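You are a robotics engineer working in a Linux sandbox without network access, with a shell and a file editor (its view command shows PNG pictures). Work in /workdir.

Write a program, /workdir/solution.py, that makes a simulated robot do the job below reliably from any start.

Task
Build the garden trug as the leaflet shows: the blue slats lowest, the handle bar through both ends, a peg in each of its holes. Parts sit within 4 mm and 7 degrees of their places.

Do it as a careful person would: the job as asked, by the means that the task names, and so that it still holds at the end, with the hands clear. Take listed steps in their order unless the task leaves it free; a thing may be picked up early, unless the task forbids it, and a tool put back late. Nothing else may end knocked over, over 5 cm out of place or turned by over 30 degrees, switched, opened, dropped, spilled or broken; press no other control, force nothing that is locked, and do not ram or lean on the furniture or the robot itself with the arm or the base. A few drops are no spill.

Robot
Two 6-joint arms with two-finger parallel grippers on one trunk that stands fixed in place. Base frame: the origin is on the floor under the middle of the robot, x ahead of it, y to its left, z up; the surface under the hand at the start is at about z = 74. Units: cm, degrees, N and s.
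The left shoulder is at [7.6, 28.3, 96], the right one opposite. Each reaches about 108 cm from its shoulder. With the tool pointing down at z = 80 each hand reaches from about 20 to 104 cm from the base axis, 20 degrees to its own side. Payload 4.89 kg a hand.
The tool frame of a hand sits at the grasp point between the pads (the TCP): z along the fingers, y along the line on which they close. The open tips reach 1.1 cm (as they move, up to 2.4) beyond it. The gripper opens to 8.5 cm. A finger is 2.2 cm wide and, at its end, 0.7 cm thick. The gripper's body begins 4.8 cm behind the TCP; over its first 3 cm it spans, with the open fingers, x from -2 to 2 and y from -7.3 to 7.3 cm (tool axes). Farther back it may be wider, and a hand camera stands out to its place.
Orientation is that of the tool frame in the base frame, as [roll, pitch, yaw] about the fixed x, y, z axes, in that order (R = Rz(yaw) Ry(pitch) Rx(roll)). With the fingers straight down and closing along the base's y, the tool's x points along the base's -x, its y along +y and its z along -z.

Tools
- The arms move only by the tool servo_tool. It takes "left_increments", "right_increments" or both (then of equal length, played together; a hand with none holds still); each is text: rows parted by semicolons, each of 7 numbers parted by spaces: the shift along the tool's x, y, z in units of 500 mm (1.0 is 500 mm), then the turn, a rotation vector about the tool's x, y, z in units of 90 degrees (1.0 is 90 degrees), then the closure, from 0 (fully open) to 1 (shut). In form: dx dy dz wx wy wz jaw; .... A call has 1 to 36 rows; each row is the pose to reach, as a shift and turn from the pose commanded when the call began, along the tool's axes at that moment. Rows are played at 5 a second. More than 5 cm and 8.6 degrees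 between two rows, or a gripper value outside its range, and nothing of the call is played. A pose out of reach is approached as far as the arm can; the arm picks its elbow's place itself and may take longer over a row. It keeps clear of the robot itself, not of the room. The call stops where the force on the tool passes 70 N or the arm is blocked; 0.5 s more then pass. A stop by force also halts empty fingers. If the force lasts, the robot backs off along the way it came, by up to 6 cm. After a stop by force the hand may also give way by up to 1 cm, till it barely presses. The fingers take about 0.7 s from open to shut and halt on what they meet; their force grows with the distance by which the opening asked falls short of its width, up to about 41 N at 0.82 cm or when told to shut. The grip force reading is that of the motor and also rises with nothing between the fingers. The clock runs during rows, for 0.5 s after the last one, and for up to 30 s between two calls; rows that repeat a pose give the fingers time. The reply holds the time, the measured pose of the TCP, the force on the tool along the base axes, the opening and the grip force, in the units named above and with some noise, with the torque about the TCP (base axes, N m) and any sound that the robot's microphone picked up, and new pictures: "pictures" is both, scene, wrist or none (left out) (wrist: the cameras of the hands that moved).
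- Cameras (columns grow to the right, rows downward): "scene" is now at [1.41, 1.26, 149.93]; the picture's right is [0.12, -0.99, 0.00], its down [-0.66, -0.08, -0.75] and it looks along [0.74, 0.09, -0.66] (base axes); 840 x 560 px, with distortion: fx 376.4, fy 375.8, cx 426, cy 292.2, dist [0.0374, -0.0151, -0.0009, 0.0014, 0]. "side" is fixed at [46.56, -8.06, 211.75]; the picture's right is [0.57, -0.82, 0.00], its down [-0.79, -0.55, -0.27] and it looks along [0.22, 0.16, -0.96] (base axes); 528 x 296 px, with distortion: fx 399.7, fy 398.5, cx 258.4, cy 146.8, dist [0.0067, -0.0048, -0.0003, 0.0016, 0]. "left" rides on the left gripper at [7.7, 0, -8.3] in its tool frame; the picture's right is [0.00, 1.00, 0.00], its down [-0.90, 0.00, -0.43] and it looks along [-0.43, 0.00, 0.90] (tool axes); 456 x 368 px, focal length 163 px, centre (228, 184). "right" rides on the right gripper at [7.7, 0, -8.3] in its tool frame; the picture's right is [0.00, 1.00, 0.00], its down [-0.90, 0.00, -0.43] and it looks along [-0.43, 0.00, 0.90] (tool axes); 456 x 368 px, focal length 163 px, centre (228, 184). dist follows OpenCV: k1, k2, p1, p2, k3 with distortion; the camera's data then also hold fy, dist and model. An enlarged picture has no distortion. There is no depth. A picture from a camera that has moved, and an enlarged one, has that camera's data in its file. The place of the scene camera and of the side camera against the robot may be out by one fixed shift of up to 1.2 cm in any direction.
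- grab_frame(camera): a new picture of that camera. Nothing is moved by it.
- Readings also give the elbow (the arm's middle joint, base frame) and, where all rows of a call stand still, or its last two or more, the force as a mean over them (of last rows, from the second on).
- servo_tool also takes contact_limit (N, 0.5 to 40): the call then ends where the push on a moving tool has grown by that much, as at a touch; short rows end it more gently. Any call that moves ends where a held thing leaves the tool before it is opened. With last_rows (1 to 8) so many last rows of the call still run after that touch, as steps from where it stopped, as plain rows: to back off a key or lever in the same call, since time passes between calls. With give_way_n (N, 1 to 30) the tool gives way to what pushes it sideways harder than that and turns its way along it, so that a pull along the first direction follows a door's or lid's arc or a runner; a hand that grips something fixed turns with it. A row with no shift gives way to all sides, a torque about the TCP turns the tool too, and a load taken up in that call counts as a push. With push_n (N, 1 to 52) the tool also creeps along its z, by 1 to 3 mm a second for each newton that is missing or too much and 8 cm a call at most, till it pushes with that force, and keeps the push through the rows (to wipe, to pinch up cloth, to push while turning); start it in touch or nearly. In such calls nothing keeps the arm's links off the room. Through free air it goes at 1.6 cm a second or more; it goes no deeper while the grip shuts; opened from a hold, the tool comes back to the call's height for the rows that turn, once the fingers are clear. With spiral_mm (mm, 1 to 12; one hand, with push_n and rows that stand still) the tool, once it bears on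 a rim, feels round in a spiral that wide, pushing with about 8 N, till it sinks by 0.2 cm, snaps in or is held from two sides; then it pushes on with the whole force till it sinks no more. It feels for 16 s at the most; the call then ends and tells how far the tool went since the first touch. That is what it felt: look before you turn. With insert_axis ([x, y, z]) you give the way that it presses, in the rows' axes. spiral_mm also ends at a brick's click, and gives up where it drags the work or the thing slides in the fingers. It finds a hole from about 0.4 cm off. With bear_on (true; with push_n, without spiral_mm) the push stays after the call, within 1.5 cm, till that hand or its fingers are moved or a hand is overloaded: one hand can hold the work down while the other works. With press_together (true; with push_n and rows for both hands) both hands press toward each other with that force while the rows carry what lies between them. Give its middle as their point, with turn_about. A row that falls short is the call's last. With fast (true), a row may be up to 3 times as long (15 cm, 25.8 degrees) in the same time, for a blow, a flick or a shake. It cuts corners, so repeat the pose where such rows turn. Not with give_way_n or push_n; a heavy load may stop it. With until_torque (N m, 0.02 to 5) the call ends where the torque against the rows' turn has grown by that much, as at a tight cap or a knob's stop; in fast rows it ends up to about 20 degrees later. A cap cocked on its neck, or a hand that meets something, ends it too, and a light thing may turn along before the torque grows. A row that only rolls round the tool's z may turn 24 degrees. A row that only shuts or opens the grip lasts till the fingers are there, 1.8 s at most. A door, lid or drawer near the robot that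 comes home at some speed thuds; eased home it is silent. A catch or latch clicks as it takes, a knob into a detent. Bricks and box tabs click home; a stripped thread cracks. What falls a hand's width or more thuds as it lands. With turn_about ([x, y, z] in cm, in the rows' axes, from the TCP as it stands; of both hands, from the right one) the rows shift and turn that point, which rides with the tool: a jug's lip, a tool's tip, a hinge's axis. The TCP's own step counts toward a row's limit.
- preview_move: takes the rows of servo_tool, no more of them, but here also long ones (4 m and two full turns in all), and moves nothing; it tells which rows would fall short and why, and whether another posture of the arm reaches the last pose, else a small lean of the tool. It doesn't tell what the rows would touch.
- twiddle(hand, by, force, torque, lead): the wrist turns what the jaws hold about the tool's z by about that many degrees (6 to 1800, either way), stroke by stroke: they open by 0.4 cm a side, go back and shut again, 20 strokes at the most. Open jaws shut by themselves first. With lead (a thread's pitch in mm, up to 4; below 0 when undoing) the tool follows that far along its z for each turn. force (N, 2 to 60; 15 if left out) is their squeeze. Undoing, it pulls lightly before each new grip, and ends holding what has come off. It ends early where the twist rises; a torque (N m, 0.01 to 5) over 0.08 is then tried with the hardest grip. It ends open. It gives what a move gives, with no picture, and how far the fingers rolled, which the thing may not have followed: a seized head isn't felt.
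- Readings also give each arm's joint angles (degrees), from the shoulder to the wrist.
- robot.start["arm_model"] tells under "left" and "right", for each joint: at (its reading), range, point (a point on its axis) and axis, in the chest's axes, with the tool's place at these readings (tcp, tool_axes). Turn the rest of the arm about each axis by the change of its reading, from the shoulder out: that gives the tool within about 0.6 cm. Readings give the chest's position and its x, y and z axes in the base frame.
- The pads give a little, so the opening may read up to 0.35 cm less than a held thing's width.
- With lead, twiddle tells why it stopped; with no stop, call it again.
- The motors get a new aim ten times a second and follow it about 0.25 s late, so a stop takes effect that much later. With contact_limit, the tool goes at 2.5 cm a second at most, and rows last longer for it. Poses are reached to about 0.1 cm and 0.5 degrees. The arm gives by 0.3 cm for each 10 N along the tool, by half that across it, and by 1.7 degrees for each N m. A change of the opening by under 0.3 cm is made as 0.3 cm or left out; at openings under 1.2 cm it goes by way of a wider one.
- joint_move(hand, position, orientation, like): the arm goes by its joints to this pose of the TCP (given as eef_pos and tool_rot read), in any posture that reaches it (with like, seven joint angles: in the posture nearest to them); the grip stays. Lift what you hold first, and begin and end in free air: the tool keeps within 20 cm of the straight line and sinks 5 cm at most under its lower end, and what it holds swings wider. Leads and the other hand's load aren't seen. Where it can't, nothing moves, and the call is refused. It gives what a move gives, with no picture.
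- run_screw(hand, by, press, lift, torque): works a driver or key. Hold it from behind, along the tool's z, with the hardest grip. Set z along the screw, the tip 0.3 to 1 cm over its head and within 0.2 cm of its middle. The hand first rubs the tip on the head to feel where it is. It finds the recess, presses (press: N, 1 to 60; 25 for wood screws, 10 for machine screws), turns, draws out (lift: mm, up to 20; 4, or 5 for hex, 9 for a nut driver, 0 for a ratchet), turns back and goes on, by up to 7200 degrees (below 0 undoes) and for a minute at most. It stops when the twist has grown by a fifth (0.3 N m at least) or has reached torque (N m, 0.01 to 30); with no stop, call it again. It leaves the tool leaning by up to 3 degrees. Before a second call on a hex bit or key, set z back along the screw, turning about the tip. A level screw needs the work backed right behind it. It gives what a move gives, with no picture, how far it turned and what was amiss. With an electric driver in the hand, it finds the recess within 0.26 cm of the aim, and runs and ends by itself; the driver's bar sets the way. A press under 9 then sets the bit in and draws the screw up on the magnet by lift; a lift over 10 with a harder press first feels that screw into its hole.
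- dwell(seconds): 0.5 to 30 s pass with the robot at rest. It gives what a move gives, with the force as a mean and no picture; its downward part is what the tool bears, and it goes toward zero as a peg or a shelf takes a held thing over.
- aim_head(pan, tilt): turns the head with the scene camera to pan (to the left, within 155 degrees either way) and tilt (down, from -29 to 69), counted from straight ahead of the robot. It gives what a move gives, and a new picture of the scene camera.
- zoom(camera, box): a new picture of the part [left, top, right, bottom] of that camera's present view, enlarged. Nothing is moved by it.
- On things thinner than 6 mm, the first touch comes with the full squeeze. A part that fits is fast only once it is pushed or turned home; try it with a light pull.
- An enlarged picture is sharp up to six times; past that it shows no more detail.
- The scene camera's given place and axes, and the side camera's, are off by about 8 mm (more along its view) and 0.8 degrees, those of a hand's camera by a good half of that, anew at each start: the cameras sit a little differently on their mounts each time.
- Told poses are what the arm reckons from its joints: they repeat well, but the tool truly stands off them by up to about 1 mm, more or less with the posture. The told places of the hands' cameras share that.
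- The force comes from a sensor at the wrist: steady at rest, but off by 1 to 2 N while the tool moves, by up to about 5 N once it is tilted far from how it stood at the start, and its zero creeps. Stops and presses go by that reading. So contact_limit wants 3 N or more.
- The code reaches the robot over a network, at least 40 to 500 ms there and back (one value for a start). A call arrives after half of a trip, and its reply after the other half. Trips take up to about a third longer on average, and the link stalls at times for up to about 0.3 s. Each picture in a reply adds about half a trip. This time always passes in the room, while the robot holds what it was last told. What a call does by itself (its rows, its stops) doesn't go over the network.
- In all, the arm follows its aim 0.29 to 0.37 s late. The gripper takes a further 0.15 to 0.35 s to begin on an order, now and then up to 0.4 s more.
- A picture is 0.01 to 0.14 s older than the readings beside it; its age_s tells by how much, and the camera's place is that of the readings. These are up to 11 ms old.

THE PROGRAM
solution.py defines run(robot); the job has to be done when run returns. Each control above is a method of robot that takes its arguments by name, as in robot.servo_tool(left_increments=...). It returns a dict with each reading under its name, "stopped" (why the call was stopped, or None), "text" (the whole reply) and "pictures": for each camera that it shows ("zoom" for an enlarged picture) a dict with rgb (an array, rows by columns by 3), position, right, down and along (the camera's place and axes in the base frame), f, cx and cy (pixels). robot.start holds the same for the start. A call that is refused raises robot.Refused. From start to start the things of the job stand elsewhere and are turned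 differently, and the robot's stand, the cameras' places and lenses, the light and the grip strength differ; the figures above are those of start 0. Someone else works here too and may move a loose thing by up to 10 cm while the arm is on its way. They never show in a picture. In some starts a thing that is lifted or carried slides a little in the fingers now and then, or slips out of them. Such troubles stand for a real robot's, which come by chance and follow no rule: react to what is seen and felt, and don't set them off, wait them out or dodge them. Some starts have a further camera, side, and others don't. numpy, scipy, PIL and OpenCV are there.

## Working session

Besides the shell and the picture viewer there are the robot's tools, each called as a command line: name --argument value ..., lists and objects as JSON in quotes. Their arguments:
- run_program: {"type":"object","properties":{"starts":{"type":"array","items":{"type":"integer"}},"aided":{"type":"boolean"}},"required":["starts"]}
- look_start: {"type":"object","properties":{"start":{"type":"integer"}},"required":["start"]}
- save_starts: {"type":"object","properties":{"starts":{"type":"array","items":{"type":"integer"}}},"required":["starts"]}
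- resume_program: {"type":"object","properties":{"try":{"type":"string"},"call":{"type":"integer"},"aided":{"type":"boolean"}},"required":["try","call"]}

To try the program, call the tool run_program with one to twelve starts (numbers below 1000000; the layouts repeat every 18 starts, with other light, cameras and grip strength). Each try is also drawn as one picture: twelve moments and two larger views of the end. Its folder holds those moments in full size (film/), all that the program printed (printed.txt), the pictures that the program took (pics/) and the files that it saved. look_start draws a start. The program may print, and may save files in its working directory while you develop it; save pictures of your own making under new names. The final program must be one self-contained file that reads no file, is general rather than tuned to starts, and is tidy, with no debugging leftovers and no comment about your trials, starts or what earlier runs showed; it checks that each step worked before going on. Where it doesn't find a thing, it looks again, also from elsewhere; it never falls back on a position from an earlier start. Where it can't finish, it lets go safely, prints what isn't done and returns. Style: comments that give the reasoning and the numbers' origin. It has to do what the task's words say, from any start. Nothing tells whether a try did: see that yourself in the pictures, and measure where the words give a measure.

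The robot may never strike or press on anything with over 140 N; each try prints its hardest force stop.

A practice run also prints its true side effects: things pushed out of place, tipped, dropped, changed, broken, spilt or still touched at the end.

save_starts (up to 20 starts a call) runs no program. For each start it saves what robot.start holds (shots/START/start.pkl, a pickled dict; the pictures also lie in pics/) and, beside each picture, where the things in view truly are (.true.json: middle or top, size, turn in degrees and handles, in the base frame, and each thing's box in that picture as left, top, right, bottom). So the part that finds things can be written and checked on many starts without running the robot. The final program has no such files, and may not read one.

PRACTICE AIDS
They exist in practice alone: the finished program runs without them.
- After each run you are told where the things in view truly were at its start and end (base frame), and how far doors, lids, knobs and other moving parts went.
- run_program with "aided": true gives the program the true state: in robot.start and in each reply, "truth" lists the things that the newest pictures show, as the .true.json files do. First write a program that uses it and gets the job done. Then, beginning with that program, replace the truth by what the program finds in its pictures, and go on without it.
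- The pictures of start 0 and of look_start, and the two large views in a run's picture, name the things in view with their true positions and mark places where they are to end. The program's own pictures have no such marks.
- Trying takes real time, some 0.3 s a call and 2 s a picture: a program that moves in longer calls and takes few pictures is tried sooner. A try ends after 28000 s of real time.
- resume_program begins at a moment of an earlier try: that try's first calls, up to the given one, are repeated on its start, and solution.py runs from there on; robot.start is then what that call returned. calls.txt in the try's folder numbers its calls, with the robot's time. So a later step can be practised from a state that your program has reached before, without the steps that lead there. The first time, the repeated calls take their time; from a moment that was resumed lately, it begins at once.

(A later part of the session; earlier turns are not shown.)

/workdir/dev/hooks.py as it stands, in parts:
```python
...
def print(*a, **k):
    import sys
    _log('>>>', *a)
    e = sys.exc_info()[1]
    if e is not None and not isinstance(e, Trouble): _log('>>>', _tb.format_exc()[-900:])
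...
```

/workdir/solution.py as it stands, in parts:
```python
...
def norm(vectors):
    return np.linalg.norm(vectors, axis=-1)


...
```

```bash
cd /workdir; md5sum solution.py tmp/final_v2.py runs/035_start1{24,27,35}/solution.py; python - <<'E'
import numpy as np
# frame x,y,yaw ; 4 slats (x,y,z,yaw) ; bar ; 2 pegs  -- from the "truly, at the end" lines
R={124:[(82.0,15.6,-76),(86.6,16.7,77.1,104),(77.5,14.5,77.1,104),(86.6,16.7,80.9,104),(77.5,14.5,80.9,104),(82.0,15.6,88.9,104),(85.1,3.0,89.6),(78.8,28.1,89.6)],
125:[(79.8,9.3,-90),(84.4,9.4,77.1,90),(75.1,9.3,77.1,90),(84.5,9.4,80.9,91),(75.1,9.2,80.9,-90),(79.8,9.3,88.9,91),(79.7,22.3,89.6),(79.9,-3.7,89.6)],
126:[(80.7,17.1,-92),(85.4,16.9,77.1,88),(76.0,17.3,77.1,88),(85.4,16.9,80.9,88),(76.0,17.2,80.9,88),(80.7,17.1,88.9,88),(81.2,30.0,89.6),(80.2,4.1,89.6)],
127:[(86.0,20.8,-112),(90.4,19.0,77.1,68),(81.6,22.5,77.1,-112),(90.4,19.1,80.9,-112),(81.7,22.5,80.9,68),(86.0,20.7,88.9,-112),(108.9,-11.0,74.8),(90.8,32.8,89.6)],
128:[(72.5,21.6,-92),(77.2,21.5,77.1,88),(67.9,21.7,77.1,-92),(77.2,21.5,80.9,88),(67.9,21.7,80.9,-92),(72.5,21.6,88.9,-92),(73.0,34.7,89.6),(72.1,8.7,89.6)],
129:[(81.8,5.7,-76),(86.3,6.7,77.1,-76),(77.3,4.5,77.1,-76),(86.4,6.8,80.9,104),(77.3,4.5,80.9,-76),(81.8,5.7,88.9,-76),(78.6,18.2,89.6),(85.1,-7.0,89.6)],
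130:[(74.3,23.3,-94),(78.9,22.9,77.1,86),(69.6,23.6,77.1,-94),(79.0,22.9,80.9,86),(69.6,23.7,80.9,-94),(74.3,23.3,88.9,86),(73.3,10.4,89.6),(75.2,36.2,89.6)],
131:[(78.1,15.9,-85),(82.8,16.3,77.1,-85),(73.5,15.5,77.1,95),(82.8,16.3,80.9,95),(73.4,15.5,80.9,95),(78.2,15.8,88.9,-85),(77.0,28.7,89.6),(79.4,2.9,89.6)],
132:[(79.2,22.0,-90),(83.9,22.1,77.1,91),(74.5,21.9,77.1,90),(83.9,22.1,80.9,91),(74.5,22.1,80.9,90),(79.1,21.9,88.9,-90),(79.2,9.0,89.6),(79.0,35.0,89.6)],
133:[(74.0,12.6,-93),(78.7,12.4,77.1,87),(69.2,12.8,77.1,-93),(78.6,12.3,80.9,87),(69.2,12.8,80.9,-93),(74.0,12.6,88.9,-93),(73.3,-0.4,89.6),(74.6,25.5,89.6)],
134:[(75.8,13.6,-107),(80.3,12.3,77.1,-107),(71.4,15.1,77.1,73),(80.3,12.3,80.9,-107),(71.3,15.0,80.9,-107),(75.8,13.7,88.9,73),(72.1,1.2,89.6),(79.6,26.1,89.6)],
135:[(91.1,17.6,-83),(95.8,18.2,77.1,-83),(86.5,17.0,77.1,-83),(95.7,18.2,80.9,97),(86.4,17.1,80.9,-82),(91.0,17.6,88.9,97),(89.3,30.4,89.6),(92.7,4.6,89.6)]}
seats=[(0,4.7,77.1)]*2+[(0,4.7,80.9)]*2+[(0,0,89.0)]+[(12.95,0,89.7)]*2
for n,((fx,fy,a),*parts) in R.items():
    c,s=np.cos(np.radians(a)),np.sin(np.radians(a));d=[];t=[]
    for p,q in zip(parts,seats):
        u,v=p[0]-fx,p[1]-fy;d.append(np.linalg.norm([abs(c*u+s*v)-q[0],abs(-s*u+c*v)-q[1],p[2]-q[2]]))
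        if len(p)>3:t.append(abs((p[3]-a+90)%180-90))
    print(n,'worst mm',round(10*max(d),1),'worst deg',max(t))
import cv2,glob,os
ims=[]
for n in R:
    fs=sorted(glob.glob(f'runs/035_start{n}/pics/*_zoom.png'),key=lambda f:int(os.path.basename(f).split('_')[0]))
    im=cv2.resize(cv2.imread(fs[-2] if n!=127 else fs[-5]),(450,300));cv2.putText(im,str(n),(5,24),0,.8,(0,255,255),2);ims.append(im)
cv2.imwrite('tmp/ends.jpg',np.vstack([np.hstack(ims[i:i+4]) for i in range(0,12,4)]))
E
cat runs/035_start*/printed.txt | grep -c slipped; grep -l slipped runs/035_start*/printed.txt
```

```text
7dde909e50c7d1322786b56bda86eef6  solution.py
7dde909e50c7d1322786b56bda86eef6  tmp/final_v2.py
7dde909e50c7d1322786b56bda86eef6  runs/035_start124/solution.py
7dde909e50c7d1322786b56bda86eef6  runs/035_start127/solution.py
7dde909e50c7d1322786b56bda86eef6  runs/035_start135/solution.py
124 worst mm 1.4 worst deg 0
125 worst mm 1.5 worst deg 1
126 worst mm 1.3 worst deg 0
127 worst mm 372.0 worst deg 0
128 worst mm 1.9 worst deg 0
129 worst mm 2.4 worst deg 0
130 worst mm 1.4 worst deg 0
131 worst mm 2.2 worst deg 0
132 worst mm 2.3 worst deg 1
133 worst mm 1.3 worst deg 0
134 worst mm 1.6 worst deg 0
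135 worst mm 2.5 worst deg 1
8
runs/035_start124/printed.txt
runs/035_start125/printed.txt
runs/035_start127/printed.txt
runs/035_start129/printed.txt
runs/035_start131/printed.txt
```

View /workdir/tmp/ends.jpg

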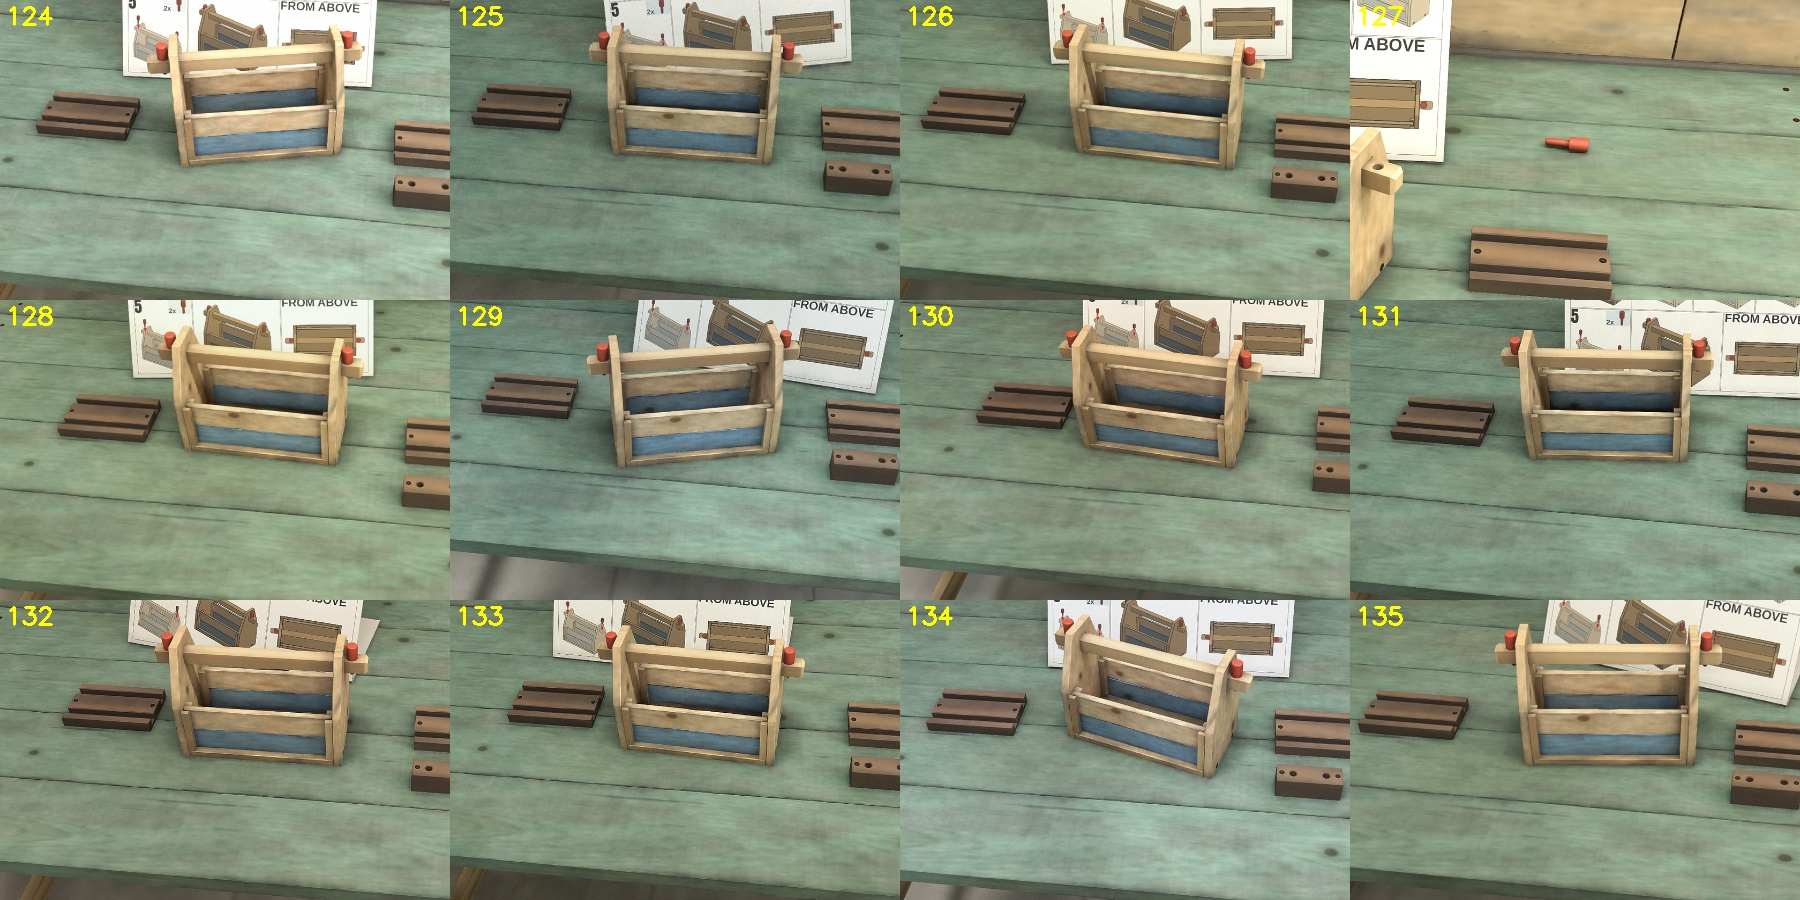

